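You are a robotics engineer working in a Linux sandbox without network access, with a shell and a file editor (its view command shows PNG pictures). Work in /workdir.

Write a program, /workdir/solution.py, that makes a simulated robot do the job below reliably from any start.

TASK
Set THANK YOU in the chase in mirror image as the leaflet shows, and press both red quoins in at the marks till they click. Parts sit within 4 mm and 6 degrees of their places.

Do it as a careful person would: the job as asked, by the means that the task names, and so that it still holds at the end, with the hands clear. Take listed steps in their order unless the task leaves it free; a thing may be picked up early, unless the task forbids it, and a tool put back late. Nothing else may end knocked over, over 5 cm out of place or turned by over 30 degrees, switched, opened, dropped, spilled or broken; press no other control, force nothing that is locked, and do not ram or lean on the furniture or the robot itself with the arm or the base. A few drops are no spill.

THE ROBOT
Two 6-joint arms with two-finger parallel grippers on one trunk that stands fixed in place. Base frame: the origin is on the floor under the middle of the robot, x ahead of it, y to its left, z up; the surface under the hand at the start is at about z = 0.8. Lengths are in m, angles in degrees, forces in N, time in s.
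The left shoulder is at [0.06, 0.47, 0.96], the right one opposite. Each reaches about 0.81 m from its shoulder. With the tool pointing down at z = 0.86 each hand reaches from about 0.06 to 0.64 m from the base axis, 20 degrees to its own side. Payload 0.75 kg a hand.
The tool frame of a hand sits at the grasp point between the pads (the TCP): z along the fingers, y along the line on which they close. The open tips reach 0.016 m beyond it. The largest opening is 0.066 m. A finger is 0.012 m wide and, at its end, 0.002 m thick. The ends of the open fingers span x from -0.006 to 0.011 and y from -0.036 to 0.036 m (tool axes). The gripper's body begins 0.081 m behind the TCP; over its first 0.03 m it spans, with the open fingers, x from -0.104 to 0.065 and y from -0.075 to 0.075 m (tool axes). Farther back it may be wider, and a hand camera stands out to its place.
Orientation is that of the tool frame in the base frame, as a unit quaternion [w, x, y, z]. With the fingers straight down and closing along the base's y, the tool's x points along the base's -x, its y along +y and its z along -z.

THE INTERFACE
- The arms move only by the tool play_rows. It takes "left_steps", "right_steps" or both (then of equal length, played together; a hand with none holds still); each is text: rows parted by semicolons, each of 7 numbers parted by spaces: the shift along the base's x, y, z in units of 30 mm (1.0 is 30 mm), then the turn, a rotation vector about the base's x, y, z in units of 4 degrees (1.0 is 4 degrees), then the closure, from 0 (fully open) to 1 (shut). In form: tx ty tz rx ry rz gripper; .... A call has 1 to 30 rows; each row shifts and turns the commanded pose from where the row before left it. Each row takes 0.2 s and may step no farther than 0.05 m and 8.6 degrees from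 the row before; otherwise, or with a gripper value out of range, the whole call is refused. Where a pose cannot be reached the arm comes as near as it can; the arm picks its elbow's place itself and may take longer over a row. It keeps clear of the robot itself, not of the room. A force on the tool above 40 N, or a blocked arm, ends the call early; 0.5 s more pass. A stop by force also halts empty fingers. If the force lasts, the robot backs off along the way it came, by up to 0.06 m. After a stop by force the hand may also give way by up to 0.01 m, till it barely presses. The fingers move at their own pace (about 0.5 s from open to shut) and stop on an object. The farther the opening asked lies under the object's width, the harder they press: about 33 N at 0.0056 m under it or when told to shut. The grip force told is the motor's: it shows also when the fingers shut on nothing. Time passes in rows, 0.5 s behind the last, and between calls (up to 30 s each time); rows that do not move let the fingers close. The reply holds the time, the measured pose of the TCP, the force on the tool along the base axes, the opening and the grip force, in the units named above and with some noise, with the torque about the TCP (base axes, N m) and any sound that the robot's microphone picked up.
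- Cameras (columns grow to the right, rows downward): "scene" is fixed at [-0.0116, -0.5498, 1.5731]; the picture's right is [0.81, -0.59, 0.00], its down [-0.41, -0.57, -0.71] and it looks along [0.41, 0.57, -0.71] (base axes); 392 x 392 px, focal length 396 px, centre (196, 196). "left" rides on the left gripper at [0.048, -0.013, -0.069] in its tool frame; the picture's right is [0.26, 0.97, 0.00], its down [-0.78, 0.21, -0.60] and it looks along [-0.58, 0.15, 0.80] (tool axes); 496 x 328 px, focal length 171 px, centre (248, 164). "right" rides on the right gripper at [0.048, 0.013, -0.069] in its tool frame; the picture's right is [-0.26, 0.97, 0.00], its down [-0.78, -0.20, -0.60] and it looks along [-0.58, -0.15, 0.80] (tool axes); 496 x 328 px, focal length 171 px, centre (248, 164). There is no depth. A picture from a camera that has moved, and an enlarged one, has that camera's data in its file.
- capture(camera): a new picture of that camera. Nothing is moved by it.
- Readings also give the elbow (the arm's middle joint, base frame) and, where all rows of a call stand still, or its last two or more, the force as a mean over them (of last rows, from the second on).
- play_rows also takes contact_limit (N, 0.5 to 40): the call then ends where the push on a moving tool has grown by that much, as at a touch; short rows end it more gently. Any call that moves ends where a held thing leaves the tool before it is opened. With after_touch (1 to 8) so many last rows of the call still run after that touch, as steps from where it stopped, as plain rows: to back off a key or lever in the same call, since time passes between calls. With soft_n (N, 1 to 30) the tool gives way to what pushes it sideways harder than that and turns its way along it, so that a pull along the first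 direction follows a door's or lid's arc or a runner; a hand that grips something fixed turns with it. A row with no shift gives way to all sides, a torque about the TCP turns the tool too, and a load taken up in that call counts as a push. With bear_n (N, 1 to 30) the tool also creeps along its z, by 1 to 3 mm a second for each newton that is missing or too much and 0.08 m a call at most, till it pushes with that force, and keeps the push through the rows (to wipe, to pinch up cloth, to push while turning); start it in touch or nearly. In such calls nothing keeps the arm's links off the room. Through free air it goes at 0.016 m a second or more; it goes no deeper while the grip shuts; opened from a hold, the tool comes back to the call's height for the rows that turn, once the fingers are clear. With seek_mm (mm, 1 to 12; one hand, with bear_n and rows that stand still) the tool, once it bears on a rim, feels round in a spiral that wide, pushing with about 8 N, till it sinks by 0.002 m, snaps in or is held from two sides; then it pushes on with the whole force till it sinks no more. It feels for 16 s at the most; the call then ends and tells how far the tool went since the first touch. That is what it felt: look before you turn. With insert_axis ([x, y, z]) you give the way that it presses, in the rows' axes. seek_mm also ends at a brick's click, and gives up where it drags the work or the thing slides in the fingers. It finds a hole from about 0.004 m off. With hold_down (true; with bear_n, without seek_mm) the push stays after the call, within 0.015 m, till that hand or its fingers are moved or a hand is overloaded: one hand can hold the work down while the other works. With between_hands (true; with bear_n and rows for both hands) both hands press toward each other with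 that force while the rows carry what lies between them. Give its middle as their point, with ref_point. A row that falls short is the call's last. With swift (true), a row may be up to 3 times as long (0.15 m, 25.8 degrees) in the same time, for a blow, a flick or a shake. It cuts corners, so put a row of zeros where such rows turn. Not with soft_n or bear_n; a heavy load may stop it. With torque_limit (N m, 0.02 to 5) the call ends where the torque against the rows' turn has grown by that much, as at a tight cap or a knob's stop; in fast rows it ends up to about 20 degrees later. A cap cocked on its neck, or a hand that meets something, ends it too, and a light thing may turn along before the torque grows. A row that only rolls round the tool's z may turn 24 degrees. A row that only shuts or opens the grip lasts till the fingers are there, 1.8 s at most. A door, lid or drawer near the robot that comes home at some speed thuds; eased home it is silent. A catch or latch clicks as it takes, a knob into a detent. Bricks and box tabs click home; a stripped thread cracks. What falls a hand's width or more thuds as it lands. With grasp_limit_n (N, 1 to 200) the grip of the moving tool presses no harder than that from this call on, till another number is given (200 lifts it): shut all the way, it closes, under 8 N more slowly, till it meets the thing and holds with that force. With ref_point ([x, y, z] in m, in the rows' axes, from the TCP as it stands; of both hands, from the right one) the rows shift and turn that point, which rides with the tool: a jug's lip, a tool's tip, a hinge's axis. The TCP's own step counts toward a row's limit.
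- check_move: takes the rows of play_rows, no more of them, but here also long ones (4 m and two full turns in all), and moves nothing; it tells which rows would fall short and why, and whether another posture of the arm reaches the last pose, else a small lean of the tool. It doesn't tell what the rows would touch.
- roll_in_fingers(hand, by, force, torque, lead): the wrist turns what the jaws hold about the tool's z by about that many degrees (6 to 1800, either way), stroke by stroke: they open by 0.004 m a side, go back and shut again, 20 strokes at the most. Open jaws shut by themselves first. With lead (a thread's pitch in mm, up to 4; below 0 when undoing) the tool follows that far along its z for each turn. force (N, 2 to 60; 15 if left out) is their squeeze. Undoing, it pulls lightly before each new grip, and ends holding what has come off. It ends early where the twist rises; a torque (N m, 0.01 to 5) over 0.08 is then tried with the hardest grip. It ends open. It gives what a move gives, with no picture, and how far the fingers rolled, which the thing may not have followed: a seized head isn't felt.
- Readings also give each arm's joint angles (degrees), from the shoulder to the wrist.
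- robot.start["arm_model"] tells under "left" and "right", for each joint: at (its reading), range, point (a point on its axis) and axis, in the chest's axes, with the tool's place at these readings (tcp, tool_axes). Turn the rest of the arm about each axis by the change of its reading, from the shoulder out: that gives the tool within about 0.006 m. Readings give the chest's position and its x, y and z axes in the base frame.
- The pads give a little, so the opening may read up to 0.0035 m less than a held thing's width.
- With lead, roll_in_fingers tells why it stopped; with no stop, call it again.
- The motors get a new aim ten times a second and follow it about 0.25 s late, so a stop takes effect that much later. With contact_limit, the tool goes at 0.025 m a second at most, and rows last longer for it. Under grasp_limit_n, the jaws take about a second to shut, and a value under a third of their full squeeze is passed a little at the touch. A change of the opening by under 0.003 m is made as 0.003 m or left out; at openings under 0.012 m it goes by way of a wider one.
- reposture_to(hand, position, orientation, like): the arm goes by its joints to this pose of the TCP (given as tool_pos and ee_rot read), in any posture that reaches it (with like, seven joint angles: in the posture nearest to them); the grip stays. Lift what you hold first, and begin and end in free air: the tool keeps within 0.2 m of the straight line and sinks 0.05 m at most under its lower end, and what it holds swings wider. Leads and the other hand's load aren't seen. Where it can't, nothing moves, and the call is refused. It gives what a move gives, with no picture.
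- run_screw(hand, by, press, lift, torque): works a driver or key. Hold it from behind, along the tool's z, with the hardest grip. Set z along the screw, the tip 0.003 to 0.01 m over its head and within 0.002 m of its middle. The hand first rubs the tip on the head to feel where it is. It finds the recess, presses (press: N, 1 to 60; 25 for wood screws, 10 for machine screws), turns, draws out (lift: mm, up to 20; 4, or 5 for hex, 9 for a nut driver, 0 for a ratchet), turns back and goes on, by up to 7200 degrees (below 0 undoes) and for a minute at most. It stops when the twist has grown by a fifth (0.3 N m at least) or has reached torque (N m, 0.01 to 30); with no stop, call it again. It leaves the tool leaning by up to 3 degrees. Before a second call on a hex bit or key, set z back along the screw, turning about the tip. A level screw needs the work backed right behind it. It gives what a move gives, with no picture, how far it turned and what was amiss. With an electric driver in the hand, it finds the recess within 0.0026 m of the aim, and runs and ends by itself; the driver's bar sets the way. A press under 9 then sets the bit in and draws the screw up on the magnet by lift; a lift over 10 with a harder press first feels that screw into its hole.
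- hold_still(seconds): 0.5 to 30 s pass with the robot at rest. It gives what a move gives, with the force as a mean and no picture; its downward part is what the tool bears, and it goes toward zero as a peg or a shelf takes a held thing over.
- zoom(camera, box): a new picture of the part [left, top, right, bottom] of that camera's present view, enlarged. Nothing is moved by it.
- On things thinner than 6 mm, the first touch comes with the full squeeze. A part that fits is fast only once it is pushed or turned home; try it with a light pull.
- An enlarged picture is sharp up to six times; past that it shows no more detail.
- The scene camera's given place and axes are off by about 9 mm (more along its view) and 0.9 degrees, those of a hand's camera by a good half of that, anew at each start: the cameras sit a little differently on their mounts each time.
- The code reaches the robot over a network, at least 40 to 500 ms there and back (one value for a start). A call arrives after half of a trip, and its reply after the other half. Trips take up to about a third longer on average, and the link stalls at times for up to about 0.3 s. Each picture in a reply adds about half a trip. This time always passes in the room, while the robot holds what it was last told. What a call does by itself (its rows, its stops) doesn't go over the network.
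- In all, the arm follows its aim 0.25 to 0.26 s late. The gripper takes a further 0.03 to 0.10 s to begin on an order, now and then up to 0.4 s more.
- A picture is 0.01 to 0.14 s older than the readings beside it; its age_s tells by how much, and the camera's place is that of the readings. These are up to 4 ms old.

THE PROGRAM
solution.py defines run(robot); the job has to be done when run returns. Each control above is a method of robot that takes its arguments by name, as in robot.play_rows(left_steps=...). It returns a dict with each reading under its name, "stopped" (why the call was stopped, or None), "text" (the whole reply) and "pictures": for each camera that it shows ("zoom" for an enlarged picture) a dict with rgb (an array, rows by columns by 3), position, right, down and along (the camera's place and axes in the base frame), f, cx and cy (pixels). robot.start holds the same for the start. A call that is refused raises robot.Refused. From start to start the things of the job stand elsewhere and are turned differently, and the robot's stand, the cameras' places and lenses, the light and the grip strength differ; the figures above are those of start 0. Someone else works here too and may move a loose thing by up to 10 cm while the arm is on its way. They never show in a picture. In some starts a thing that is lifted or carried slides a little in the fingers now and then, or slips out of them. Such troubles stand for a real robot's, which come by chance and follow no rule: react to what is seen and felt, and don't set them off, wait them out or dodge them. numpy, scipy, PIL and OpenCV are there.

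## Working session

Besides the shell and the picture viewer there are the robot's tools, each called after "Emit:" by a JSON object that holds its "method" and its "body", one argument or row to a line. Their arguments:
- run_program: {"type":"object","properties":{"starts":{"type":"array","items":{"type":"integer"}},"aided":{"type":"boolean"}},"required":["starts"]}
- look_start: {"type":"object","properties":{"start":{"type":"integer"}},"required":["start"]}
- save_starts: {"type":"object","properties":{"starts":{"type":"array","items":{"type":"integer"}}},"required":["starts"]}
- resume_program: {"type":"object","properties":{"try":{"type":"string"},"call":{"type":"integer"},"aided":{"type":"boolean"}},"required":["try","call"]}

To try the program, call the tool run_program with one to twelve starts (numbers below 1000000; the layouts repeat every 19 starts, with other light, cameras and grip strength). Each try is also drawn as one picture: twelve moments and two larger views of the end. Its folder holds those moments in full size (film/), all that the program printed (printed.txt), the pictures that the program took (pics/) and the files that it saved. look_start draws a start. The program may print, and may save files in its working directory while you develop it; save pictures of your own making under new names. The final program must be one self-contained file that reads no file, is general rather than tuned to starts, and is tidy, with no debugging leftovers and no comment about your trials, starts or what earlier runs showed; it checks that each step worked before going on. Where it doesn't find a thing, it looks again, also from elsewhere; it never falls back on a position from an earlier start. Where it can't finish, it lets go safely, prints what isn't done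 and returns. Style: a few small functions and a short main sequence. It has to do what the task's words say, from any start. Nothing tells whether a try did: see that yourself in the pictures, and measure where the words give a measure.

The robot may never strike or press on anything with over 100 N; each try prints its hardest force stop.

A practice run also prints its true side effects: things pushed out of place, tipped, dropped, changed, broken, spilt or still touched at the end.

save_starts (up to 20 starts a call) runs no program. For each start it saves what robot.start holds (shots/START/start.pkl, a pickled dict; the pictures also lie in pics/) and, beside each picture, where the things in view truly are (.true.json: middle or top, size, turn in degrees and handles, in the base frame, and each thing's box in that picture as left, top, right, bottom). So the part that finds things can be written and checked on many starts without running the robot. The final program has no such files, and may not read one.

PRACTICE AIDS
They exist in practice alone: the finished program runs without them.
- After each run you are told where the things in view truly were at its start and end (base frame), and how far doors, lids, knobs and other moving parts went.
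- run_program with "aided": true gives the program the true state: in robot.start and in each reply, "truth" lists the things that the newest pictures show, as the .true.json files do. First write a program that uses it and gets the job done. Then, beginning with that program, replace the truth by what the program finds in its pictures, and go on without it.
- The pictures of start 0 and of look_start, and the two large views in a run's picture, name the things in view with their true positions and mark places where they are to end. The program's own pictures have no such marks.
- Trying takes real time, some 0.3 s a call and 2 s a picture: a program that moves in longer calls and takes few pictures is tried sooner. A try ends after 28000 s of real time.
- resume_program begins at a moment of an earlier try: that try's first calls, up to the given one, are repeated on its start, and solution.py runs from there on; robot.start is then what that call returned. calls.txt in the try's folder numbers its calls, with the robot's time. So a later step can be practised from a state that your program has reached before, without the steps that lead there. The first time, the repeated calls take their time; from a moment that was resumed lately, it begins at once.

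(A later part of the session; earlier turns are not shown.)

```bash
cd /workdir && cat src/find.py src/survey.py
```

```text
from vision import *  #DEVIMPORT


# ---------------------------------------------------------------- finding loose parts

class Thing:
    """Something on the table; its readings hold a (merit, pose) for each kind that it might be."""

    def __init__(self, kind, pose, readings=None):
        self.kind, self.pose, self.readings = kind, pose, readings

    @property
    def shape(self):
        return SHAPES[self.kind]

    @property
    def middle(self):
        return middles(self.shape, self.pose)


QUARTERS = frame(Rotation.create_group("O").as_matrix())
LOW, HIGH = 0.804, 0.825  # about where parts rest: on the table or a mat, and on top of the form


def lowest(shape, poses):
    return apply(poses, shape.hull)[..., 2].min(-1)


def middles(shape, poses):
    return apply(poses, shape.middle[None])[..., 0, :]


def seated(shape, poses, height):
    poses = poses.copy()
    poses[..., 2, 3] += height - lowest(shape, poses)
    return poses


def distinct(shape, poses, merits, count, apart):
    """The best poses that stand apart from each other."""
    order, places, kept = np.argsort(-merits)[:2000], middles(shape, poses), []
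    while len(order) and len(kept) < count:
        kept.append(order[0])
        order = order[norm(((places[order] - places[order[0]]) @ poses[order[0], :3, :3]) / apart, axis=1) > 1]
    return poses[kept]


def oddness(shape, poses, level):
    """The price of poses in which a part leans, floats, is sunk below the level or stands on its face."""
    afloat = np.maximum(abs(lowest(shape, poses) - level) / MM - 6, 0)
    leaning = np.minimum((1 - abs(poses[:, 2, :3]).max(1)) / 0.004, 1)
    return 3 * afloat ** 2 + 8 * leaning + 30 * (poses[:, 2, 2] < -0.4)


def levelled(shape, poses):
    """The poses turned about the part's middle to lie flat on their lowest face."""
    R = poses[:, :3, :3]
    axis = R[np.arange(len(R)), :, abs(R[:, 2]).argmax(1)]
    spin = np.cross(axis * np.sign(axis[:, 2:]), (0, 0, 1))
    spin *= (np.arccos(abs(axis[:, 2]).clip(0, 1)) / (norm(spin, axis=1) + 1e-9))[:, None]
    return frame(Rotation.from_rotvec(spin).as_matrix() @ R, middles(shape, poses)) @ shift(*-shape.middle)


def hunt(views, shape, poses, count, level):
    """Whittles many guesses down to the best few, improving them on the way."""
    for blur, every, tries, keep in [(2.8, 5, 1, 60), (2.8, 5, 12, 20), (2, 4, 20, 8), (2, 3, 30, 4), (1.4, 2, 40, 2), (1, 2, 40, 1)]:
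        poses, merits = climb(views, shape, poses, [blur], tries, every, cost=lambda poses: oddness(shape, poses, level))
        poses, merits = poses[np.argsort(-merits)], -np.sort(-merits)
        cells, seen = np.round(middles(shape, poses[:20000])[:, :2] / 0.02), collections.Counter()
        ranks = np.array([seen.update([cell]) or seen[cell] for cell in map(tuple, cells)])
        poses = poses[np.flatnonzero(ranks <= keep * (1 if count > 2 else 99))[:keep * count]]
    return np.array([refine(views, shape, pose, 3 * MM * shape.lever)[0] for pose in poses])


def resting(shape, spots, count, level):
    """Random poses of a part that stands, lies or leans over one of the spots."""
    rests = QUARTERS[(abs(QUARTERS[:, 2, :3]) @ shape.size < 0.04) & (QUARTERS[:, 2, 2] > -0.5)]
    odds = 1 + 3 * rests[:, 2, 2].round()
    poses = turn("z", RNG.uniform(0, 2 * np.pi, count)) @ RNG.choice(rests, count, p=odds / odds.sum()) @ shift(*-shape.middle)
    poses = jiggled(shape, poses, RNG.uniform(0, 3 * MM, (count, 1, 1)) * shape.lever * (RNG.random((count, 1, 1)) < 0.6), 2)[:, 1]
    poses[:, :2, 3] += RNG.choice(spots, count) + RNG.uniform(-2 * MM, 2 * MM, (count, 2))
    return seated(shape, poses, level + RNG.uniform(-4 * MM, 5 * MM, count))


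def colour_share(views, colour, points):
    """In what share of the views each point shows that colour."""
    shown, seen = sum(view.sample(view.evidence(3)[1:-1, 1:-1, [3 + COLOURS.index(colour), 2]] / FULL,
                                  view.pixels(apply(inv(view.camera), points))[None])[0] for view in views).T
    return (shown + seen) / (2 * seen + 0.6)


def support(views, shape, pose, blur=MM):
    """Which share of the shape's edges in view the pictures show, how well the colours fit, and the edges in view."""
    edge, edges, colour, skin = sum(view.score(shape, pose[None], blur) for view in views)[:, 0]
    return edge / (edges + 5), colour / (skin + 5), edges


def seeing(views, shape, pose):
    return [view for view in views if view.score(shape, pose[None], 2 * MM, 3)[1, 0] > 5] or views


def likes(kind):
    """The kinds that a part of this kind might be taken for."""
    return list(GLYPHS) if kind in GLYPHS else [kind]


def lengthwise(views, shape, pose, toll=0):
    """A stick's pose slid along it to where it fits best, which its long edges leave open."""
    steps = np.arange(-60, 61) * shape.stick
    poses = pose @ frame(p=np.outer(steps, (MM, 0, 0)))
    return poses[np.argmax(merit(views, shape, poses, MM) - toll * (abs(steps) > 2))]


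def reread(views, kinds, shape, pose):
    """A found thing read as each of the kinds, with any of its faces up."""
    views, readings = seeing(views, shape, pose), {}
    sites = np.r_[pose[None], levelled(shape, pose[None])]
    if shape.stick:
        sites = (sites[:, None] @ frame(p=np.outer(range(-12, 13, 6), (MM, 0, 0)))).reshape(-1, 4, 4)
    for kind in kinds:
        new = SHAPES[kind]
        cost = functools.partial(oddness, new, level=LOW if lowest(shape, pose) < (LOW + HIGH) / 2 else HIGH)
        poses = (sites[:, None] @ shift(*shape.middle) @ QUARTERS @ shift(*-new.middle)).reshape(-1, 4, 4)
        poses = poses[np.argsort(cost(poses) - merit(views, new, poses, 2.8 * MM, 2))[:max(12, 60 // len(kinds))]]
        poses, merits = climb(views, new, poses, (2, 2, 1.4), 20, 2, cost=cost)
        poses = climb(views, new, poses[np.argsort(-merits)[:max(2, 8 // len(kinds))]], (1.4, 1, 1), 50, 1, cost=cost)[0]
        poses = np.array([refine(views, new, lengthwise(views, new, pose), 3 * MM * new.lever)[0] for pose in poses])
        merits = merit(views, new, poses, MM) - cost(poses)
        readings[kind] = merits.max(), poses[merits.argmax()]
    kind = max(readings, key=lambda kind: readings[kind][0])
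    return Thing(kind, readings[kind][1], readings)


def unhidden(view, thing, others):
    """The view, blind to the points of the thing that are hidden in it."""
    view, shape = copy.copy(view), thing.shape
    points = apply(thing.pose, np.r_[shape.edges[:, 0], shape.skin[:, 0]])
    covered = [hidden((inv(t.pose) @ view.camera)[:3, 3], apply(inv(t.pose), points), t.shape.boxes) for t in [thing, *others]]
    edges, skin = np.split(~np.any(covered, 0), [len(shape.edges)])
    if edges.any() and skin.any():
        view.edges, view.skin = edges, skin
    return view


def fit_near(views, thing, others, sigma):
    """The pose within about sigma of the thing's that fits best, with its merit and support."""
    def cost(poses):
        return ((untwist(inv(thing.pose) @ poses) / sigma) ** 2).sum(1)

    views, shape = [unhidden(view, thing, others) for view in views], thing.shape
    poses = jiggled(shape, thing.pose[None], sigma, 600)[0]
    poses = poses[np.argsort(cost(poses) - merit(views, shape, poses, 2 * MM, 2))[:5]]
    poses = np.r_[thing.pose[None], climb(views, shape, poses, (2, 1.4, 1), 30, 2, np.minimum(sigma / shape.lever / (3 * MM), 1), cost)[0]]
    poses = np.array([refine(views, shape, pose, sigma, centre=thing.pose)[0] for pose in poses])
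    merits = merit(views, shape, poses, 0.7 * MM) - cost(poses)
    return poses[merits.argmax()], merits.max(), support(views, shape, poses[merits.argmax()])[0]


def track(views, thing, others, sigma, mishaps=(), toll=15):
    """Follows a thing from its known pose. Gives the new pose, its support, and whether it has
    jumped: by far more than sigma, or by one of the mishaps (moves in its own axes)."""
    guesses = [(np.eye(4), sigma), (np.eye(4), 5 * sigma)] + [(mishap, 2 * sigma) for mishap in mishaps]
    fits = [fit_near(views, Thing(thing.kind, thing.pose @ move), others, spread) for move, spread in guesses]
    best = np.argmax([merit - toll * (i > 0) for i, (_, merit, _) in enumerate(fits)])
    found = Thing(thing.kind, fits[best][0])
    slid = lengthwise([unhidden(view, found, others) for view in views], thing.shape, found.pose, toll / 2)
    if norm(slid - found.pose) > 2.5 * MM:
        fits, best = fits + [fit_near(views, Thing(thing.kind, slid), others, sigma)], len(fits)
    note("track", thing.kind, (untwist(inv(thing.pose) @ fits[best][0]) / np.repeat([MM, DEG], 3)).round(1), fits[best][2], "gain", np.round([fit[1] - fits[0][1] for fit in fits[1:]]), f"JUMP{best}" * int(best > 0))  #DEV
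    record("track", kind=thing.kind, before=thing.pose, pose=fits[best][0], fits=fits, sigma=sigma, cameras=[view.camera for view in views], others=[(t.kind, t.pose) for t in others], support=[fits[best][2]])  #DEV
    return fits[best][0], fits[best][2], best > 0


def distances(points, boxes):
    """From each point to the nearest box; below zero inside."""
    nearest = np.inf
    for lo, hi in boxes:
        out = np.maximum(lo - points, points - hi)
        nearest = np.minimum(nearest, norm(out.clip(0), axis=-1) + out.max(-1).clip(None, 0))
    return nearest


def overlap(thing, other):
    core = (thing.shape.skin[:, 0] + thing.shape.middle) / 2
    return (distances(apply(inv(other.pose) @ thing.pose, np.r_[core, thing.shape.skin[:, 0]]), other.shape.boxes) < -MM).mean() > 0.04


def assign(things, wanted):
    """Gives out the wanted kinds among the things so that their readings fit best."""
    merits = np.array([[max(thing.readings.get(kind, [0])[0], 0) for kind in wanted] for thing in things]).reshape(-1, len(wanted))
    chosen = [(things[i], wanted[j]) for i, j in zip(*linear_sum_assignment(-merits)) if merits[i, j] > 0]
    for thing, kind in chosen:
        thing.kind, thing.pose = kind, thing.readings[kind][1]
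    return [thing for thing, _ in chosen]


def find_parts(views, wanted, lo, hi, known, level):
    """Parts like the wanted kinds that the views show between lo and hi, beside the known things."""
    grid = np.mgrid[lo[0]:hi[0]:4 * MM, lo[1]:hi[1]:4 * MM, :1].reshape(3, -1).T + (0, 0, level + 14 * MM)
    for thing in known:
        grid = grid[distances(apply(inv(thing.pose), grid), thing.shape.boxes) > 3 * MM]
    things, families = [], collections.defaultdict(list)
    for kind in wanted:
        families["block" if kind in GLYPHS else "stick" if kind == "border" else kind].append(kind)
    for family, kinds in families.items():
        shape, count = SHAPES[family], int(1.4 * len(kinds) + 3)
        shares = colour_share(views, "red" if family == "quoin" else COLOURS[shape.colour[0]], grid)
        spots = grid[np.argsort(-shares)[:400 + 110 * len(kinds)], :2]
        poses = hunt(views, shape, resting(shape, spots, 60000, level), 3 * count, level)
        merits = merit(views, shape, poses, MM) - oddness(shape, poses, level)
        things += [reread(views, likes(kinds[0]), shape, pose) for pose in distinct(shape, poses, merits, count, shape.size * 0.4)]
    found = []
    for thing in sorted(things, key=lambda thing: -thing.readings[thing.kind][0]):
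        edges, colours, _ = support(views, thing.shape, thing.pose)
        if edges > 0.28 and colours > -0.1 and not any(overlap(thing, other) for other in known + found):
            found.append(thing)
    return found
from calib import *  #DEVIMPORT


# ---------------------------------------------------------------- looking over the table

STOCK = {"left": [*"THANKYOU", "heart", "heart", "quoin", "quoin"],
         "right": ["side"] * 2 + ["border"] * 2 + ["spacer"] * 3 + ["blue"]}


def zone(room, arm):
    """The corners of the stretch of table where this arm's parts lie."""
    near, far = ((-0.17, 0.09), (0.19, 0.56)) if arm.name == "left" else ((-0.19, -0.55), (0.16, -0.08))
    return room.chase.pose[:2, 3] + near, room.chase.pose[:2, 3] + far


def look_round(room, arm, points, views, count, distance=0.22):
    """Adds so many looks at the points, each from a new side, to the views."""
    for _ in range(count):
        room.face(arm, points, views, distance)
        views.append(arm.look())


def find_leaflet(room, views):
    shape, count = SHAPES["leaflet"], 20000
    foot = frame(p=room.leaflet.pose[:3, 3] + RNG.normal(size=(count, 3)) * (0.04, 0.04, 0))
    poses = foot @ turn("z", RNG.normal(-np.pi / 2, 0.08, count)) @ turn("x", 62 * DEG)
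    poses = climb(views, shape, poses, [5], 1, 2)
    pose = polish(views, shape, poses[0][np.argsort(-poses[1])[:10]], 3 * MM)
    note("leaflet", pose[:3, 3] - room.chase.pose[:3, 3], np.arctan2(pose[1, 0], pose[0, 0]) / DEG, np.arccos(pose[2, 2]) / DEG, support(views, shape, pose))  #DEV
    if support(views, shape, pose)[0] > 0.3:
        room.leaflet.pose = flat(pose, pose[2, 3]) @ turn("x", 62 * DEG)


def find_flat(views, shape, pose, off, turned):
    """The pose of a thing that lies flat on the table, about so far off and so much turned from the given one."""
    poses = pose @ twist(RNG.normal(size=(int(4e5 * off), 6)) * (off, off, 0, 0, 0, turned))
    poses, merits = climb(views, shape, poses, [5], 1, 3)
    poses, merits = climb(views, shape, poses[np.argsort(-merits)[:20]], (4, 3, 2, 1.4), every=2, free=np.array([1, 1, 0.3, 0, 0, 1]))
    pose = refine(views, shape, poses[merits.argmax()], np.array([10, 10, 2, 5, 5, 50]) * MM, (4, 3, 2))[0]
    note("flat", pose[:3, 3], support(views, shape, pose))  #DEV
    return flat(pose)


def doubtful(views, part):
    rivals = [merit for kind, (merit, _) in part.readings.items() if kind != part.kind]
    return part.readings[part.kind][0] - max(rivals + [0]) < 25 or support(views, part.shape, part.pose)[0] < 0.38


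def missing(wanted, parts):
    return list((collections.Counter(wanted) - collections.Counter(part.kind for part in parts)).elements())


def bed(room, part):
    """Lays a part that seems to lie nearly flat exactly on the mat, the chase or the table."""
    pose = levelled(part.shape, part.pose[None])[0]
    raised = any(distances(apply(inv(thing.pose), part.middle[None]) * (1, 1, 0), thing.shape.boxes) < MM for thing in room.mats + [room.chase])
    pose = seated(part.shape, pose, MAT if raised else TABLE)
    rises = (apply(part.pose, part.shape.hull) - apply(pose, part.shape.hull))[:, 2]
    if np.ptp(rises) < 3.5 * MM and abs(rises.mean()) < 4 * MM:
        part.pose = pose


def gather(room, arm, wanted, lo, hi, views, level=LOW):
    """Finds the wanted parts between lo and hi, with more looks for the missing and the doubtful ones."""
    known, parts = [thing for thing in room.things() if thing.kind not in ("mat", "clutter")], []
    for again in range(4):
        if missing(wanted, parts):
            look_round(room, arm, spread(lo, hi, 0.82), views, 3 * (again > 0))
            parts = assign(parts + find_parts(views, missing(wanted, parts), lo, hi, known + parts, level), wanted)
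        unsure = [part for part in parts if doubtful(views, part)] * (again < 2)
        note("gather", "missing", missing(wanted, parts), "unsure", [part.kind for part in unsure])  #DEV
        for part in unsure:
            look_round(room, arm, apply(part.pose, part.shape.hull), views, 2, 0.14)
        parts = assign([reread(views, likes(part.kind), part.shape, part.pose) if part in unsure else part for part in parts], wanted)
    for part in parts:
        bed(room, part)
    room.loose += parts
    return parts


def search(room, part):
    """Looks for a lost part round the place where it was last seen, on top of the form, and farther off."""
    last, form = part.middle[:2], room.chase.pose[:2, 3]
    for place, radius, level in [(last, 0.12, LOW), (form, 0.11, HIGH), (last, 0.2, LOW), (last, 0.32, LOW)]:
        arm = min(room.arms, key=lambda arm: norm(arm.shoulder[:2] - place))
        lo, hi, views = np.maximum(place - radius, (0.15, -0.7)), np.minimum(place + radius, (0.72, 0.7)), []
        look_round(room, arm, spread(lo, hi, 0.82), views, 5, 0.2)
        if gather(room, arm, [part.kind], lo, hi, views, level):
            return room.lost.remove(part)
    raise Failure(f"a {part.kind} part is lost")


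def filled_chase(room):
    """The shape of the chase without what the parts in it hide, and with the colours of their tops."""
    shape = copy.copy(room.chase.shape)
    if room.placed:
        shape.edges = shape.edges[abs(shape.edges[:, 0, :2]).max(1) > 0.085]
    for part in room.placed:
        top = np.flatnonzero(part.shape.skin[:, 1, 2] > 0.5)[::5]
        places = apply(inv(room.chase.pose) @ part.pose, part.shape.skin[top, 0])
        shape.skin = np.r_[shape.skin, np.stack([places, part.shape.skin[top, 1]], 1)]
        shape.colour = np.r_[shape.colour, np.where(part.shape.colour[top] < 3, COLOURS.index("type"), part.shape.colour[top])]
    return shape


def follow_chase(room, arm):
    """Finds the chase anew, since it may have been moved."""
    views, place, shape = [], room.chase.pose[:2, 3], filled_chase(room)
    for off in (0.05, 0.07, 0.09, 0.12):
        look_round(room, arm, spread(place - 2.5 * off, place + 2.5 * off, TABLE), views, 3, 0.26)
        pose = find_flat(views, shape, flat(room.chase.pose), off, 5 * off)
        if support(views, shape, pose)[0] > 0.36:
            room.astray = False
            return room.move_chase(pose)
    raise Failure("the chase is lost")


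def survey(room):
    room.mats, room.loose, room.lost = [], [], []
    for arm in room.arms[::-1]:
        (lo, hi), views = zone(room, arm), []
        look_round(room, arm, spread(lo, hi, 0.82), views, 8 if arm.name == "left" else 6)
        middle = shift(*room.chase.pose[:2, 3] + (0.01, 0.3 * np.sign(arm.shoulder[1])), TABLE)
        room.mats.append(Thing("mat", find_flat(views, SHAPES["mat"], middle, 0.03, 0.06)))
        if arm.name == "right":
            find_leaflet(room, views)
        else:
            room.clutter = Thing("clutter", shift(*room.mats[-1].pose[:3, 3] + (0.248, -0.14, 0)))
        found = gather(room, arm, STOCK[arm.name], lo, hi, views)
        room.lost += [Thing(kind, middle) for kind in missing(STOCK[arm.name], found)]
```

```bash
cd /workdir && cat src/grasp.py
```

```text
from survey import *  #DEVIMPORT


# ---------------------------------------------------------------- planning how to hold a part

PAD = shift(3.5 * MM, 0, 14 * MM)  # the spot of the pads that is brought to a part's middle
LIMIT = 12  # the highest price of a plan
PLAY, GIVE = 5 * MM, 1.5 * MM  # how far the fingers open to let go; how far the pads give
BACKS = [shift(z=-depth) for depth in (0, 0.025, 0.05, 0.075)]  # a hand's way to or from a part in the air
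Grips = collections.namedtuple("Grips", "poses widths prices")  # tool poses in a part's axes
Plan = collections.namedtuple("Plan", "price grip step", defaults=(np.inf, 0, None))


@functools.cache
def all_grips(kind):
    shape, rows = SHAPES[kind], []
    offsets = [(x, 300 * x * x) for x in np.linspace(-1, 1, 7) * (shape.size[0] / 2 - 16 * MM)] if shape.stick else [(0, 0), (-5 * MM, 0.7), (5 * MM, 0.7)]
    boxes = [shape.boxes[0] + [(0, 0, 0), (0, 0, 2.5 * MM)]] if kind == "border" else shape.boxes  # with its diamonds
    for (lo, hi), R in itertools.product(boxes, (QUARTERS[:, None] @ turn("y", np.arange(12) * 7.5 * DEG)).reshape(-1, 4, 4)):
        width = abs(R[:3, 1]) @ (hi - lo)
        if width < 55 * MM and (abs(R[0, 2]) < 0.8 if shape.stick else abs(R[2, 1]) < 0.5):
            rows += [(shift(*(lo + hi) / 2 + (x, 0, 0)) @ R @ shift(z=-shallow * 4.5 * MM) @ inv(PAD), width, 0.6 * shallow + price)
                     for x, price in offsets for shallow in (0, 1) if x == 0 or abs(R[0, 1]) < 0.5]
    poses, widths, prices = map(np.array, zip(*rows))
    snug = clearance(shift(z=1) @ poses, hand_points(widths + 6 * MM), [Thing(kind, shift(z=1))]) > 2 * MM
    return Grips(poses[snug], widths[snug], prices[snug])


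def affordable(grips):
    return Grips(*(column[grips.prices < LIMIT] for column in grips))


def effort(arm, *stages):
    """The price of tool poses that lean, have the camera low, lie near the limits of the arm or are like its setbacks."""
    price = np.full(stages[0].shape[:-2], np.inf)
    ok = stages[0][..., 2, 2] < -0.5
    strain = np.max([arm.strain(poses[ok]) for poses in stages], 0)
    price[ok] = np.where(strain < 1, strain ** 2, np.inf) + 2 * (1 + stages[0][ok][:, 2, 2]) + 3 * stages[0][ok][:, 2, 0].clip(None, 0) ** 2
    for pose in arm.setbacks:
        price[ok] += 0.7 * np.exp(-(((stages[0][ok] - pose) / (0.5, 0.5, 0.5, 0.07)) ** 2).sum((1, 2)))
    return price


def vetted(prices, risks, slack=0):
    """Adds the risks to all prices that might come within slack of the lowest; the others become infinite."""
    order, result = np.argsort(prices, None)[:(prices < LIMIT).sum()][:6000], np.full(prices.shape, np.inf)
    for batch in np.array_split(order, len(order) // 200 + 1):
        if len(batch) and prices.flat[batch[0]] < result.min() + slack:
            index = np.unravel_index(batch, prices.shape)
            result[index] = prices[index] + risks(*index)
    return result


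def least(prices):
    return np.unravel_index(prices.argmin(), prices.shape)


def picks(room, arm, part, grips=None, slack=3):
    """The grips that can take the part, priced, and for each one what take needs."""
    grips = grips or all_grips(part.kind)
    rolls, extras = np.array([0, 10, -10, 20, -20]) * DEG, np.array([22, 15, 9]) * MM
    poses = part.pose @ grips.poses[:, None] @ PAD @ turn("x", rolls) @ inv(PAD)
    prices = grips.prices[:, None] + effort(arm, poses, lifted(poses, 0.02)) + (3 + 100 * grips.widths[:, None]) * abs(rolls)
    openings = np.minimum(grips.widths[:, None] + extras, OPEN)
    prices = vetted(prices[..., None] + (0, 0.2, 0.6), lambda g, r, o: risk(poses[g, r], hand_points(openings[g, o]), room.things(part) + [part]), slack)
    best = [(g, *least(prices[g])) for g in np.flatnonzero(prices.min((1, 2)) < LIMIT)]
    return affordable(grips._replace(prices=prices.min((1, 2)))), [(grips.poses[g], grips.widths[g], poses[g, r], openings[g, o]) for g, r, o in best]


def stations(room, arm, part, base):
    """Free places on the mats for the part at the base pose: the 50 with the most room that suit the arm best."""
    count, shape = 8000, part.shape
    mats = np.array([mat.pose for mat in room.mats])[RNG.integers(len(room.mats), size=count)]
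    places = twist(RNG.uniform(-1, 1, (count, 6)) * (0.1, 0.16, 0, 0, 0, np.pi))
    places = lifted(mats @ places, MAT - TABLE)[(abs(apply(places @ base, shape.hull)[..., :2]) < (0.093, 0.15)).all((1, 2))]
    inward = arm.shoulder - places[:, :3, 3]
    suited = (((places @ base)[:, :3, 2] * inward).sum(1) > 0.6 * norm(inward, axis=1)) | (base[2, 2] > 0.5)  # a lying part shows its top to the arm
    space = gaps(places @ base, shape.edges[::3, 0], [thing for thing in room.things(part) if thing.kind != "mat"])[:-1].min(0)
    order = np.argsort(abs(norm(inward, axis=1) - 0.45) * RNG.random(len(places)) - 10 * space)
    return places[order[(suited & (space > 0.012))[order]][:50]]


def rest_plans(room, arm, part, grips, side):
    """Ways to set the part down on a mat so that it comes to rest turned by side, with that pose; the cheapest first."""
    shape = part.shape
    base, size = seated(shape, side @ shift(*-shape.middle), 0), abs(side[:3, :3]) @ shape.size
    places, shares = stations(room, arm, part, base), np.array([0, 0.25, 0.45, 0.6, 0.72, -0.25, -0.45, -0.6, -0.72])
    tips = np.minimum(np.arctan2(size[1::-1], size[2]), 60 * DEG) * (size[1::-1] < 0.04)
    leans = seated(shape, np.r_[turn("x", shares * tips[0]), turn("y", shares * tips[1])] @ base, 0)
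    keep = np.argsort(grips.prices)[:150]
    poses = (places[:, None] @ leans)[:, :, None] @ grips.poses[keep]
    prices = effort(arm, poses, lifted(poses, 0.03)) + grips.prices[keep] + 2.5 * np.tile(shares, 2)[:, None] ** 2
    prices = vetted(prices, lambda s, k, g: risk(poses[s, k, g], hand_points(grips.widths[keep[g]] + 3 * PLAY), room.things(part)), 1)
    for s in sorted(np.flatnonzero((prices < LIMIT).any((1, 2))), key=lambda s: prices[s].min()):
        k, g = least(prices[s])
        yield Plan(prices[s, k, g], keep[g], functools.partial(set_down, room, arm, places[s] @ leans[k], places[s] @ base)), places[s] @ base


def pass_plan(room, arm, part, grips, takes):
    """The best way to pass the part to the other hand, which is to hold it by one of the takes."""
    taker = room.other(arm)
    apart = inv(grips.poses)[:, None] @ takes.poses
    hand = [Thing("hand", shift(z=1))]
    prices = grips.prices[:, None] + takes.prices + np.where(norm((inv(PAD) @ apart @ PAD)[..., :3, 3], axis=-1) > 0.04, 0, np.inf)
    prices = vetted(prices, lambda g, t: sum(
        risk(shift(z=1) @ apart[g, t] @ back, hand_points(takes.widths[t] + 0.03), hand)
        + risk(shift(z=1) @ inv(apart[g, t]) @ back, hand_points(grips.widths[g] + 0.03), hand) for back in BACKS), 1)
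    air = frame(Rotation.random(3000, RNG).as_matrix(), RNG.uniform((0.26, -0.08, 0.94), (0.42, 0.08, 1.0), (3000, 3)))
    best = Plan()
    for g, t in zip(*np.unravel_index(np.argsort(prices, None)[:min(40, (prices < LIMIT).sum())], prices.shape)):
        mine, theirs = air @ grips.poses[g], air @ takes.poses[t]
        strain = np.max([arm.strain(mine), arm.strain(mine @ shift(z=-0.06)), taker.strain(theirs), taker.strain(theirs @ shift(z=-0.08))], 0)
        crossing = (mine[:, 1, 2] - theirs[:, 1, 2]) * np.sign(arm.shoulder[1])
        total = prices[g, t] + np.where((strain < 1) & (crossing < -0.5), strain ** 2, np.inf) + np.maximum(mine, theirs)[:, 2, 2] + 0.7
        total += 2 * sum(np.exp(-(((poses - pose) / (0.5, 0.5, 0.5, 0.1)) ** 2).sum((1, 2))) for hand, poses in [(arm, mine), (taker, theirs)] for pose in hand.setbacks)
        total = vetted(total, lambda i: sum(risk(lifted(poses[i], -0.02), hand_points(OPEN), room.things(part)) for poses in (mine, theirs)))
        if total.min() < best.price:
            best = Plan(total.min(), g, functools.partial(hand_over, room, arm, air[total.argmin()], takes.poses[t], takes.widths[t]))
    return best


# ---------------------------------------------------------------- handling a part

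Hold = collections.namedtuple("Hold", "part grip width first slop")  # first: the grip as it was taken; slop: how unsure that is


def go(arm, *poses, **how):
    if not arm.move(*poses, **how):
        raise Trouble(f"the {arm.name} arm was stopped")


@functools.cache
def backed(shape):
    """A piece of type with as many points on its back as on its face."""
    shape, half = copy.copy(shape), shape.size * (0.5, 0.5, 0) / MM
    shape.face(-half, half, (0, 0, -1), "wood", 3)
    return shape


def misreading(room, views, part, pose):
    """Where the views show the face of a part at the pose to lie otherwise, or to be another block's: whose it is and how it lies."""
    if part.kind not in [*GLYPHS, "border"]:
        return None
    middle = shift(z=BODY * MM / 2)
    turns = middle @ np.array([np.eye(4), turn("y", np.pi), turn("z", np.pi), turn("x", np.pi)]) @ inv(middle)
    others = [other for other in room.loose if other.kind != part.kind and other.kind in likes(part.kind)]
    guesses = [(other, refine(views, other.shape, pose @ move, MM * other.shape.lever)[0]) for other in [part] + others for move in turns]
    merits = [merit(views, backed(other.shape), guess[None], 0.7 * MM)[0] for other, guess in guesses]
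    note("glyph", part.kind, merits[0], np.round(np.array(merits[1:4]) - merits[0]), max(merits[4:] + [-99]) - merits[0], "MISREAD" * int(max(merits) > merits[0] + 10 * len(views)))  #DEV
    return guesses[np.argmax(merits)] if max(merits) > merits[0] + 10 * len(views) else None


def correct(part, other, pose):
    part.kind, other.kind, part.pose = other.kind, part.kind, pose


def spot(room, arm, part, mishaps=()):
    """Takes a close look at a loose part; tells whether it was about where it was thought to be."""
    up = abs(part.pose[2, :3]) > 0.7
    level = abs(part.pose[2, :3]).max() > 0.9999
    sigma = np.r_[np.where(up, 1.5, 2.5) * MM, np.minimum(np.where(level & ~up, 0.7, 3) * DEG, 3 * MM * part.shape.lever[3:])]
    view = arm.look(WIDE)
    pose, seen, jumped = track([view], part, room.things(part, room.clutter), sigma, mishaps)
    if seen < (0.42 if jumped else 0.28):
        room.lose(part)
        raise Trouble(f"the {part.kind} part is not where it was")
    part.pose = pose
    reading = misreading(room, [view], part, pose)
    if reading:
        correct(part, *reading)
    return not (reading or jumped)


def holding(arm):
    return -2.5 * MM < arm.width + GIVE - arm.held.width < 3 * MM


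def feel(arm, views, others=()):
    """Measures how the part sits in the fingers; a second view is one from the side, which tells more."""
    part, _, _, first, slop = arm.held
    if not holding(arm):
        raise Trouble(f"the {part.kind} part is not in the fingers")
    part.pose, across = arm.pose @ inv(first), abs(first[:3, 1]) > 0.7
    free = 3 if len(views) > 1 else slop
    sigma = np.r_[np.where(across, 0.3 * slop, free) * MM, np.where(across, 1.25 * free, 0.5 * slop) * DEG]
    swings = first @ PAD @ turn("y", np.array([-30, -15, 15, 30]) * DEG) @ inv(first @ PAD)
    part.pose, _, jumped = track(views, part, others, sigma, swings)
    grip = inv(part.pose) @ arm.pose
    arm.held = arm.held._replace(grip=grip, first=grip if jumped or len(views) > 1 else first, slop=2 if jumped else slop)


def clasp(arm, part, grip, width, slop):
    """Shuts the fingers on the part, which then lies flat between them; tells whether it does."""
    opening = arm.opening
    arm.grip(0)
    off = untwist(inv(grip @ PAD) @ inv(part.pose) @ arm.pose @ PAD)
    note("clasp", part.kind, (arm.width + GIVE) / MM, (off / np.repeat([MM, DEG], 3)).round(1))  #DEV
    grip = grip @ PAD @ twist(off * (1, 0, 1, 0.3, 1, 0)) @ inv(PAD)
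    arm.held = Hold(part, grip, width, grip, slop)
    if not holding(arm):
        let_go(arm, opening - arm.width)
    return bool(arm.held)


def take(room, arm, part, grip, width, pose, opening):
    offset, arm.opening = inv(part.pose) @ pose, opening
    room.travel(arm, pose @ shift(z=-0.045))
    if spot(room, arm, part):
        go(arm, part.pose @ offset @ shift(z=-0.012), part.pose @ offset, pace=0.012)
        if not clasp(arm, part, grip, width, 1):
            room.lose(part)
            raise Trouble(f"the fingers missed the {part.kind} part")
        go(arm, lifted(arm.pose, 0.015), arm.raised(arm.pose, arm.pose[2, 3] + 0.05), pace=0.02, touch=True)
        feel(arm, [arm.look(WIDE)])


def let_go(arm, play, away=None):
    """Opens the fingers by play and draws them away, by default along themselves."""
    away = -0.045 * arm.pose[:3, 2] if away is None else away
    arm.grip(arm.width + GIVE + play)
    arm.held = None
    arm.move(frame(p=0.45 * away) @ arm.pose, frame(p=away) @ arm.pose, pace=0.012)


def topplings(shape, angles):
    """The moves in which an upright part tips over one of its long lower edges."""
    return [shift(y=way * shape.size[1] / 2) @ turn("x", -way * angle * DEG) @ shift(y=-way * shape.size[1] / 2)
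            for way in (-1, 1) for angle in angles]


def set_down(room, arm, pose, rest):
    part = arm.held.part
    room.detours += 1
    room.travel(arm, lifted(pose @ arm.held.grip, 0.03))
    feel(arm, [arm.look(WIDE)])
    go(arm, lifted(pose @ arm.held.grip, 0.006), lifted(pose @ arm.held.grip, -2 * MM), pace=0.01, touch=True)
    let_go(arm, 3 * PLAY)
    part.pose = rest
    spot(room, arm, part, topplings(part.shape, [90]))
    bed(room, part)


def present_grip(arm):
    return Grips(arm.held.grip[None], np.array([arm.held.width]), np.zeros(1))


def put_aside(room, arm):
    """Sets the held part down on a mat, upright if that can be done."""
    for side in QUARTERS[np.argsort(-QUARTERS[:, 2, 2], kind="stable")]:
        for plan, _ in rest_plans(room, arm, arm.held.part, present_grip(arm), side):
            return plan.step()


def hand_over(room, arm, pose, grip, width):
    taker, part = room.other(arm), arm.held.part
    room.detours += 1
    room.travel(arm, pose @ arm.held.grip)
    feel(arm, [arm.look(WIDE)])
    taker.opening = width + 0.03
    room.travel(taker, part.pose @ grip @ shift(z=-0.07), alone=False)
    go(taker, part.pose @ grip @ shift(z=-0.03))
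    part.pose = track([taker.look(WIDE)], part, [Thing("hand", arm.pose)], np.r_[[3 * MM] * 3, [1.2 * DEG] * 3])[0]
    go(taker, part.pose @ grip @ shift(z=-0.01), part.pose @ grip, pace=0.012)
    if not clasp(taker, part, grip, width, 1.5):
        raise Trouble(f"the other hand missed the {part.kind} part")
    let_go(arm, 0.03, -0.06 * arm.pose[:3, 2])
```

```bash
cd /workdir && cat src/arm.py src/room.py
```

```text
from find import *  #DEVIMPORT


# ---------------------------------------------------------------- the arms

SHOULDERS = {"left": np.array([0.06, 0.47, 0.96]), "right": np.array([0.06, -0.47, 0.96])}
UPPER, BEND, FOREARM, HAND = np.hypot(0.06, 0.3), np.arctan2(0.06, 0.3), 0.3, 0.2
SLACK = np.array([0.12, 0.9, 0.35, 0.13, 0.15, 0.18]) * DEG  # how far friction holds each joint behind its aim
STIFFNESS = np.array([1.2, 4.6, 4.4, 0.95, 1.8, 0.6]) / DEG  # N m a radian
BULGES = np.array([(-104, 0, -120), (65, 0, -70), (0, 75, -80), (0, -75, -80), (0, 0, -200)]) * MM  # of the hand
OPEN, TIP = 66 * MM, np.array([3.5, 0, 16]) * MM
FINGER = [(16, -1.4, 8.4, 2), (1, -6.7, 11.4, 8.8), (-14, -12, 14.4, 15.5), (-39, -19, 19, 26), (-55, -22, 27, 30)]  # z, x, x, y
WIDE, NEAR = [0, 0, 496, 328], [93, 0, 403, 205]  # boxes of a hand camera's picture


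def forward(q, shoulder):
    q = np.moveaxis(q, -1, 0)
    return (shift(*shoulder) @ turn("z", q[0]) @ turn("y", q[1]) @ shift(0.06, 0, 0.3) @ turn("y", q[2]) @ shift(z=FOREARM)
            @ turn("z", q[3]) @ turn("y", q[4]) @ turn("z", q[5]) @ shift(z=HAND))


def backward(M, shoulder):
    """Joint angles for tool poses; a pose out of reach gives a straight elbow."""
    x, y, z = np.moveaxis(M[..., :3, 3] - HAND * M[..., :3, 2] - shoulder, -1, 0)
    waist = np.arctan2(y, x)
    elbow = np.arccos(np.clip((x * x + y * y + z * z - UPPER ** 2 - FOREARM ** 2) / (2 * UPPER * FOREARM), -1, 1))
    pitch = np.arctan2(np.hypot(x, y), z) - np.arctan2(FOREARM * np.sin(elbow), UPPER + FOREARM * np.cos(elbow))
    W = turn("y", -pitch - elbow) @ turn("z", -waist) @ M
    return np.stack([waist, pitch - BEND, elbow + BEND, np.arctan2(W[..., 1, 2], W[..., 0, 2]),
                     np.arccos(np.clip(W[..., 2, 2], -1, 1)), np.arctan2(W[..., 2, 1], -W[..., 2, 0])], -1)


def sag(q):
    """How far gravity holds each joint off its aim."""
    forearm = turn("y", q[1] + q[2]) @ turn("z", q[3])
    hand = (forearm @ turn("y", q[4]))[:3, 2]
    return DEG * np.array([0, -1.2 * np.sin(q[1]) - 0.43 * forearm[0, 2], -0.44 * forearm[0, 2] - 0.58 * hand[0],
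                           0.4 * np.cross(forearm[:3, 2], hand)[2], 0.22 * np.cross(forearm[:3, 1], hand)[2], 0])


def camera_of(picture):
    axes = np.array([picture["right"], picture["down"], picture["along"]]).T
    return frame(Rotation.from_matrix(axes).as_matrix(), picture["position"])


class Arm:
    """One arm with its hand and camera. Poses given to it and by it are true ones, as far as it is calibrated."""

    def __init__(self, robot, name):
        self.robot, self.name, self.shoulder = robot, name, SHOULDERS[name]
        self.errors = np.zeros(12)  # of the joints' readings and of the camera's mount
        self.moves, self.balance, self.opening, self.held = 0, np.zeros(3), OPEN, None
        self.snapped, self.setbacks = False, []  # whether a snap was heard; poses at which things went wrong
        self.aim = self.read(robot.start)
        self.given_mount = inv(self.aim) @ camera_of(robot.start["pictures"][name])

    def call(self, control, **arguments):
        reply = getattr(self.robot, control)(**arguments)
        heard(reply)  #DEV
        self.snapped |= "snap" in reply["text"]
        return reply

    def read(self, reply):
        w, x, y, z = reply[self.name + "_ee_rot"]
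        tool = frame(Rotation.from_quat([x, y, z, w]).as_matrix(), reply[self.name + "_tool_pos"])
        self.q, self.width = backward(tool, self.shoulder), reply[self.name + "_width"]
        return tool

    @property
    def pose(self):
        return forward(self.q + self.errors[:6], self.shoulder)

    @property
    def mount(self):
        return self.given_mount @ twist(self.errors[6:])

    def joints(self, poses):
        return backward(poses, self.shoulder) - self.errors[:6]

    def strain(self, poses):
        """0 for an easy pose, 1 at the limit of what the arm can reach."""
        q = np.moveaxis(self.joints(poses), -1, 0) / DEG
        off_trunk = (apply(poses, BULGES) - (0, 9, 0.83)).max(-1).min(-1)
        limits = [(0.19 - off_trunk) / 0.025, (abs(q[0]) - 70) / 30, (q[1] - 50) / 17, (-q[1] - 15) / 20, (65 - q[2]) / 26, (q[2] - 125) / 20,
                  (abs(q[3]) - 60) / 50, (q[4] - 105) / 16, (35 - q[4]) / 20, (abs(q[5]) - 150) / 17]
        return np.max(limits, 0).clip(0)

    def raised(self, pose, height):
        """The pose lifted to that height, and drawn toward the shoulder as far as reach demands."""
        inward = (self.shoulder - pose[:3, 3]) * (1, 1, 0)
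        options = frame(p=np.linspace(0, 0.2, 41)[:, None] * inward + (0, 0, max(height - pose[2, 3], 0))) @ pose
        return options[np.argmin(self.strain(options).clip(1) + np.linspace(0, 0.1, 41))]

    def play(self, aims):
        """Sends the joints through the aims; tells whether all of it ran."""
        rows, ok = [], True
        for pose in forward(np.array(aims), self.shoulder):
            move, spin = pose[:3, 3] - self.aim[:3, 3], untwist(pose @ inv(self.aim))[3:] / DEG
            count = int(max(norm(move) / 0.049, norm(spin) / 8.5)) + 1
            row = [*move / count / 0.03, *spin / count / 4, np.clip(1 - self.opening / OPEN, 0, 1)]
            rows, self.aim = rows + [" ".join(f"{x:.6f}" for x in row)] * count, pose
        while rows and ok:
            reply = self.call("play_rows", **{self.name + "_steps": ";".join(rows[:30])})
            rows, tool = rows[30:], self.read(reply)
            ok = not reply["stopped"] and "out of reach" not in reply["text"]
        if not ok:
            self.aim, self.moves = tool, 0
        return ok

    def move(self, *poses, pace=0.04, touch=False):
        """Goes through the poses at pace (m a row), leading each joint by its sag and friction."""
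        aims, q = [], self.q
        for pose in poses:
            step = self.joints(pose) - q
            length = max(norm(pose[:3, 3] - forward(q + self.errors[:6], self.shoulder)[:3, 3]),
                         0.3 * norm(untwist(inv(forward(q + self.errors[:6], self.shoulder)) @ pose)[3:]), 0.2 * abs(step).max())
            count, lead = int(length / pace) + 2, SLACK * np.sign(step) * (abs(step) > 0.03 * DEG)
            shares = np.minimum(np.arange(1, count + 1) / (count - 0.7), 1)
            aims += [q + 0.7 * lead] * (pace < 0.02) + [q + lead + share * step for share in shares]
            q = q + step
        ok = self.play([aim + sag(aim) for aim in aims + [aims[-1], q]])
        record("move", arm=self.name, goal=q, q=self.q, aim=q + sag(q), touch=touch, step=step, rows=len(aims))  #DEV
        if ok and not touch:  # the rows are relative: learn where the command truly stands
            self.moves += 1
            miss = np.clip(self.q - q, -DEG, DEG) * (lead != 0)
            self.aim = forward(q + sag(q) + miss * max(1 / self.moves, 0.3), self.shoulder)
            error = untwist(inv(poses[-1]) @ self.pose)
            return norm(error[:3]) < 0.02 and norm(error[3:]) < 4 * DEG
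        return ok

    def bear(self, point, forces):
        """Pushes down at a point with one force after the other, till a snap is heard, and lets up; tells whether the point stood firm."""
        q, tip = self.q, inv(self.pose) @ (*point, 1)
        levers = ((forward(q + 1e-4 * np.eye(6), self.shoulder) - forward(q, self.shoulder)) @ tip)[:, 2] / 1e-4
        for force in forces:
            ran = self.play([q + sag(q) - force * levers / STIFFNESS] * 4)
            firm = (abs(self.pose @ tip - (*point, 1))[:3] < np.array([5, 5, 9]) * MM).all()
            note("force", force, (self.pose @ tip - (*point, 1))[:3] / MM)  #DEV
            if self.snapped or not (ran and firm):
                break
        note("bear", force, self.snapped, (forward(self.q, self.shoulder) - forward(q, self.shoulder))[:3] @ tip / MM)  #DEV
        self.play([self.q + sag(self.q)] * 2)
        return firm

    def grip(self, opening):
        self.opening = opening
        self.play([backward(self.aim, self.shoulder)])

    def picture(self, box=NEAR):
        if box is WIDE:
            reply = self.call("capture", camera=self.name)
            record("truth", truth=reply.get("truth"))  #DEV
            return reply["pictures"][self.name]
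        return self.call("zoom", camera=self.name, box=box)["pictures"]["zoom"]

    def angles(self, picture):
        return backward(camera_of(picture) @ inv(self.given_mount), self.shoulder)

    def view(self, picture, margin=2 * MM):
        """The picture with its true camera, and with the fingers masked."""
        view = View(picture, forward(self.angles(picture) + self.errors[:6], self.shoulder) @ self.mount, None, self.balance)
        for side, pair in itertools.product((-1, 1), zip(FINGER, FINGER[1:] + [(-75, -22, 27, 30)])):
            points = np.concatenate([corners((a, 0.1 * (16 - z), z), (b, y, z)) for z, a, b, y in pair]) * MM + (0, self.width / 2, 0)
            points = (points * (1, side, 1))[:, None] + corners([-margin] * 3, [margin] * 3)
            view.mask(apply(inv(self.mount), points.reshape(-1, 3)))
        return view

    def look(self, box=NEAR):
        picture = self.picture(box)
        record("look", arm=self.name, picture=picture, errors=self.errors, mount=self.given_mount, width=self.width, balance=self.balance)  #DEV
        return self.view(picture, 1.2 * MM)
from arm import *  #DEVIMPORT


# ---------------------------------------------------------------- keeping clear

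class Trouble(Exception):
    """A step did not work out, but may be tried again."""


class Failure(Exception):
    """The job can't be finished."""


def grid(lo, hi, step):
    """Points on the surface of a box."""
    points = np.array(list(itertools.product(*[np.linspace(a, b, int((b - a) / step) + 2) for a, b in zip(lo, hi)])))
    return points[((points == lo) | (points == hi)).any(1)]


HAND_BOXES = np.array([[(-100, -23, -122), (-25, 23, -88)], [(22, -23, -82), (62, 23, -60)],
                       [(-16, -74, -84), (22, 74, -62)], [(-30, -28, -215), (28, 28, -84)]]) * MM
HAND_POINTS = np.concatenate([grid(lo - 3 * MM, hi + 3 * MM, 0.035) for lo, hi in HAND_BOXES])
FINGER_POINTS = np.array([(x, y, z) for z in (16, 13, 10, 7, 4, 1, -3, -8, -14, -24, -39, -55)
                          for a, b, thick in [[np.interp(-z, -np.array(FINGER)[:, 0], column) for column in np.array(FINGER).T[1:]]]
                          for x in np.linspace(a, b, 3) for y in (0.1 * (16 - z), thick)]) * MM
SPINE = np.outer((0, 0.1, 0.2), (0, 0, -1))
MARGINS = collections.defaultdict(lambda: 5, table=2.5, mat=2.5, chase=3, clutter=10, leaflet=10, hand=12)  # mm
SHAPES["hand"] = Shape(99)
SHAPES["hand"].boxes = [*HAND_BOXES, *np.array([[(-7, -20, 0), (12, 20, 16)], [(-13, -27, -14), (15, 27, 0)], [(-22, -42, -62), (27, 42, -14)]]) * MM]


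def finger_points(opening):
    finger = FINGER_POINTS + np.multiply.outer(opening, [(0, 0.5, 0)])
    return np.concatenate([finger, finger * (1, -1, 1)], -2)


def hand_points(opening):
    return np.concatenate([finger_points(opening), np.broadcast_to(HAND_POINTS, np.shape(opening) + HAND_POINTS.shape)], -2)


def gaps(poses, points, things):
    """How far the points, carried at each pose, stay from each thing and from the table (at most 30 mm)."""
    world = apply(poses, points)
    result, columns = np.full((len(things) + 1, len(poses)), 0.03), world.reshape(-1, 3).T.copy()
    result[-1] = np.minimum(world[..., 2].min(1) - TABLE, 0.03)
    for row, thing in zip(result, things):
        outline = apply(thing.pose, thing.shape.hull)
        near = np.flatnonzero(columns[2] < outline[:, 2].max() + 0.03)
        for column, ends in zip(columns[:2], outline.T):
            near = near[abs(column[near] - (ends.max() + ends.min()) / 2) < np.ptp(ends) / 2 + 0.03]
        np.minimum.at(row, near // world.shape[1], distances(apply(inv(thing.pose), columns[:, near].T), thing.shape.boxes))
    return result


def clearance(poses, points, things):
    return gaps(poses, points, things).min(0)


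def risk(poses, points, things):
    """The price of coming nearer to things than their margins."""
    margins = np.array([[MARGINS[thing.kind]] for thing in things] + [[MARGINS["table"]]]) * MM
    return 3 * ((1 - gaps(poses, points, things) / margins).clip(0) ** 2).sum(0)


def sight(cameras, points, distance):
    """How well each hand camera sees each point, from each of six sides."""
    x, y, z = np.moveaxis(apply(inv(cameras), points), -1, 0)
    inside = ramp(abs(x), 0.9 * z, 0.75 * z) * ramp(y, -0.95 * z, -0.8 * z) * ramp(y, 0.05 * z, -0.08 * z) * (z > 0)
    rays = cameras[:, None, :3, 3] - points
    spans = norm(rays, axis=-1)
    sides = turn("z", np.arange(6) * np.pi / 3)[:, :3, :3] @ (0.8, 0, 0.6)
    return (inside * np.minimum(distance / spans, 1) ** 3)[..., None] * (rays / spans[..., None] @ sides.T).clip(0) ** 3


def spread(lo, hi, height, step=0.04):
    """A level grid of points between two corners."""
    return np.array(list(itertools.product(*[np.linspace(a, b, int((b - a) / step) + 2) for a, b in zip(lo, hi)], [height])))


def lifted(poses, height):
    return shift(z=height) @ poses


class Room:
    """The two arms and what is known of the things round them."""

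    def __init__(self, robot):
        self.arms = [Arm(robot, name) for name in SHOULDERS]
        self.chase = self.leaflet = self.clutter = None
        self.astray, self.unchecked = False, None  # whether the chase has to be sought; the arm that has just set a part
        self.detours, self.drawn = 0, False  # how often the present part has been set down or passed on; whether the chase was drawn near
        self.mats, self.loose, self.placed, self.lost, self.busy = [], [], [], [], set(self.arms)

    def things(self, *but):
        but += tuple(arm.held.part for arm in self.arms if arm.held)
        return [t for t in [self.chase, self.leaflet, self.clutter] + self.mats + self.loose + self.placed if t and t not in but]

    def other(self, arm):
        return self.arms[arm is self.arms[0]]

    def move_chase(self, pose):
        for part in self.placed:
            part.pose = pose @ inv(self.chase.pose) @ part.pose
        self.chase.pose = pose

    def lose(self, part):
        self.loose, self.placed = ([thing for thing in things if thing is not part] for things in (self.loose, self.placed))
        self.lost.append(part)

    def moving_points(self, arm):
        points = hand_points(arm.opening if not arm.held else arm.width)
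        return points if not arm.held else np.r_[points, apply(inv(arm.held.grip), arm.held.part.shape.edges[::4, 0])]

    def rest_pose(self, arm):
        return shift(0.27, 0.9 * arm.shoulder[1], 1.02) @ turn("y", np.pi)

    def travel(self, arm, goal, alone=True):
        """Goes to the goal by the lowest clear way; if it is to be alone, the other arm makes room first."""
        other = self.other(arm)
        if alone and other in self.busy:
            self.travel(other, self.rest_pose(other), alone=False)
            self.busy.remove(other)
        self.busy.add(arm)
        ways = [[goal]] + [[arm.raised(arm.pose, z), arm.raised(goal, z), goal] for z in (0.89, 0.93, 1.0)]
        ways.append([arm.raised(arm.pose, 0.96), self.rest_pose(arm), arm.raised(goal, 0.96), goal])
        things, shortfalls = self.things() + [Thing("hand", other.pose)], []
        for way in ways:
            q = np.array([arm.q] + [arm.joints(pose) for pose in way]) + arm.errors[:6]
            path = forward(np.concatenate([np.linspace(a, b, 24) for a, b in zip(q, q[1:])]), arm.shoulder)
            gap = clearance(path, self.moving_points(arm), things)
            shortfalls.append(max(min(gap[0], gap[-1], 0.025) - gap.min() - 2 * MM, 0))
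        note("travel", arm.name, np.array(shortfalls) / MM)  #DEV
        if not arm.move(*ways[np.argmin(shortfalls)]):
            raise Trouble(f"the {arm.name} arm was stopped on its way")

    def face(self, arm, points, views=(), distance=0.2, roll=None, beside=None):
        """Brings the camera to where it sees the most of the points that the views don't show well yet;
        with the other hand's pose as beside, it keeps off that hand and looks along the line on which it closes."""
        count, slopes = 6000, (0, 0.7) if beside is None else (0.5, 1)
        aims = points[RNG.integers(len(points), size=(count, 2))].mean(1)
        cameras = (frame(p=aims) @ turn("z", RNG.uniform(0, 2 * np.pi, count)) @ turn("y", np.pi - RNG.uniform(*slopes, count))
                   @ frame(p=RNG.uniform(1, 1.5, (count, 1)) * (0, 0, -distance)) @ turn("z", RNG.uniform(0, 2 * np.pi, count)) @ turn("x", -0.35))
        poses = cameras @ inv(arm.mount)
        easy = arm.strain(poses) < 0.9
        cameras, poses = cameras[easy], poses[easy]
        before = 0.15 + sum((sight(view.camera[None], points, distance) for view in views), np.zeros((1, 1, 1)))
        gain = (np.log1p(sight(cameras, points, distance) / before) / before.mean(2, keepdims=True)).mean((1, 2))
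        q = arm.joints(poses)
        gain *= np.exp(-0.05 * norm(q - arm.q, axis=1) - 0.1 * arm.strain(poses) - (0 if roll is None else (q[:, 5] - roll) ** 2))
        if beside is not None:
            rays, (mine, theirs) = cameras[:, :3, 3] - points.mean(0), (apply(hand, SPINE) for hand in (poses, beside))
            gain *= (rays @ beside[:3, 1] / norm(rays, axis=1)) ** 4
            gain *= (norm(mine[:, :, None] - theirs, axis=-1).min((1, 2)) > 0.21) & ((mine - theirs)[:, -1, 1] * np.sign(arm.shoulder[1]) > 0.15)
        best = poses[np.argsort(-gain)[:min(300, np.count_nonzero(gain))]]
        best = best[clearance(best, self.moving_points(arm), self.things()) > 0.028] if len(best) else best
        note("face", arm.name, len(best), beside is not None) if beside is not None or not len(best) else 0  #DEV
        if len(best):
            self.travel(arm, best[0], alone=beside is None)
        elif beside is None:
            raise Trouble("there is no pose to look from")
```

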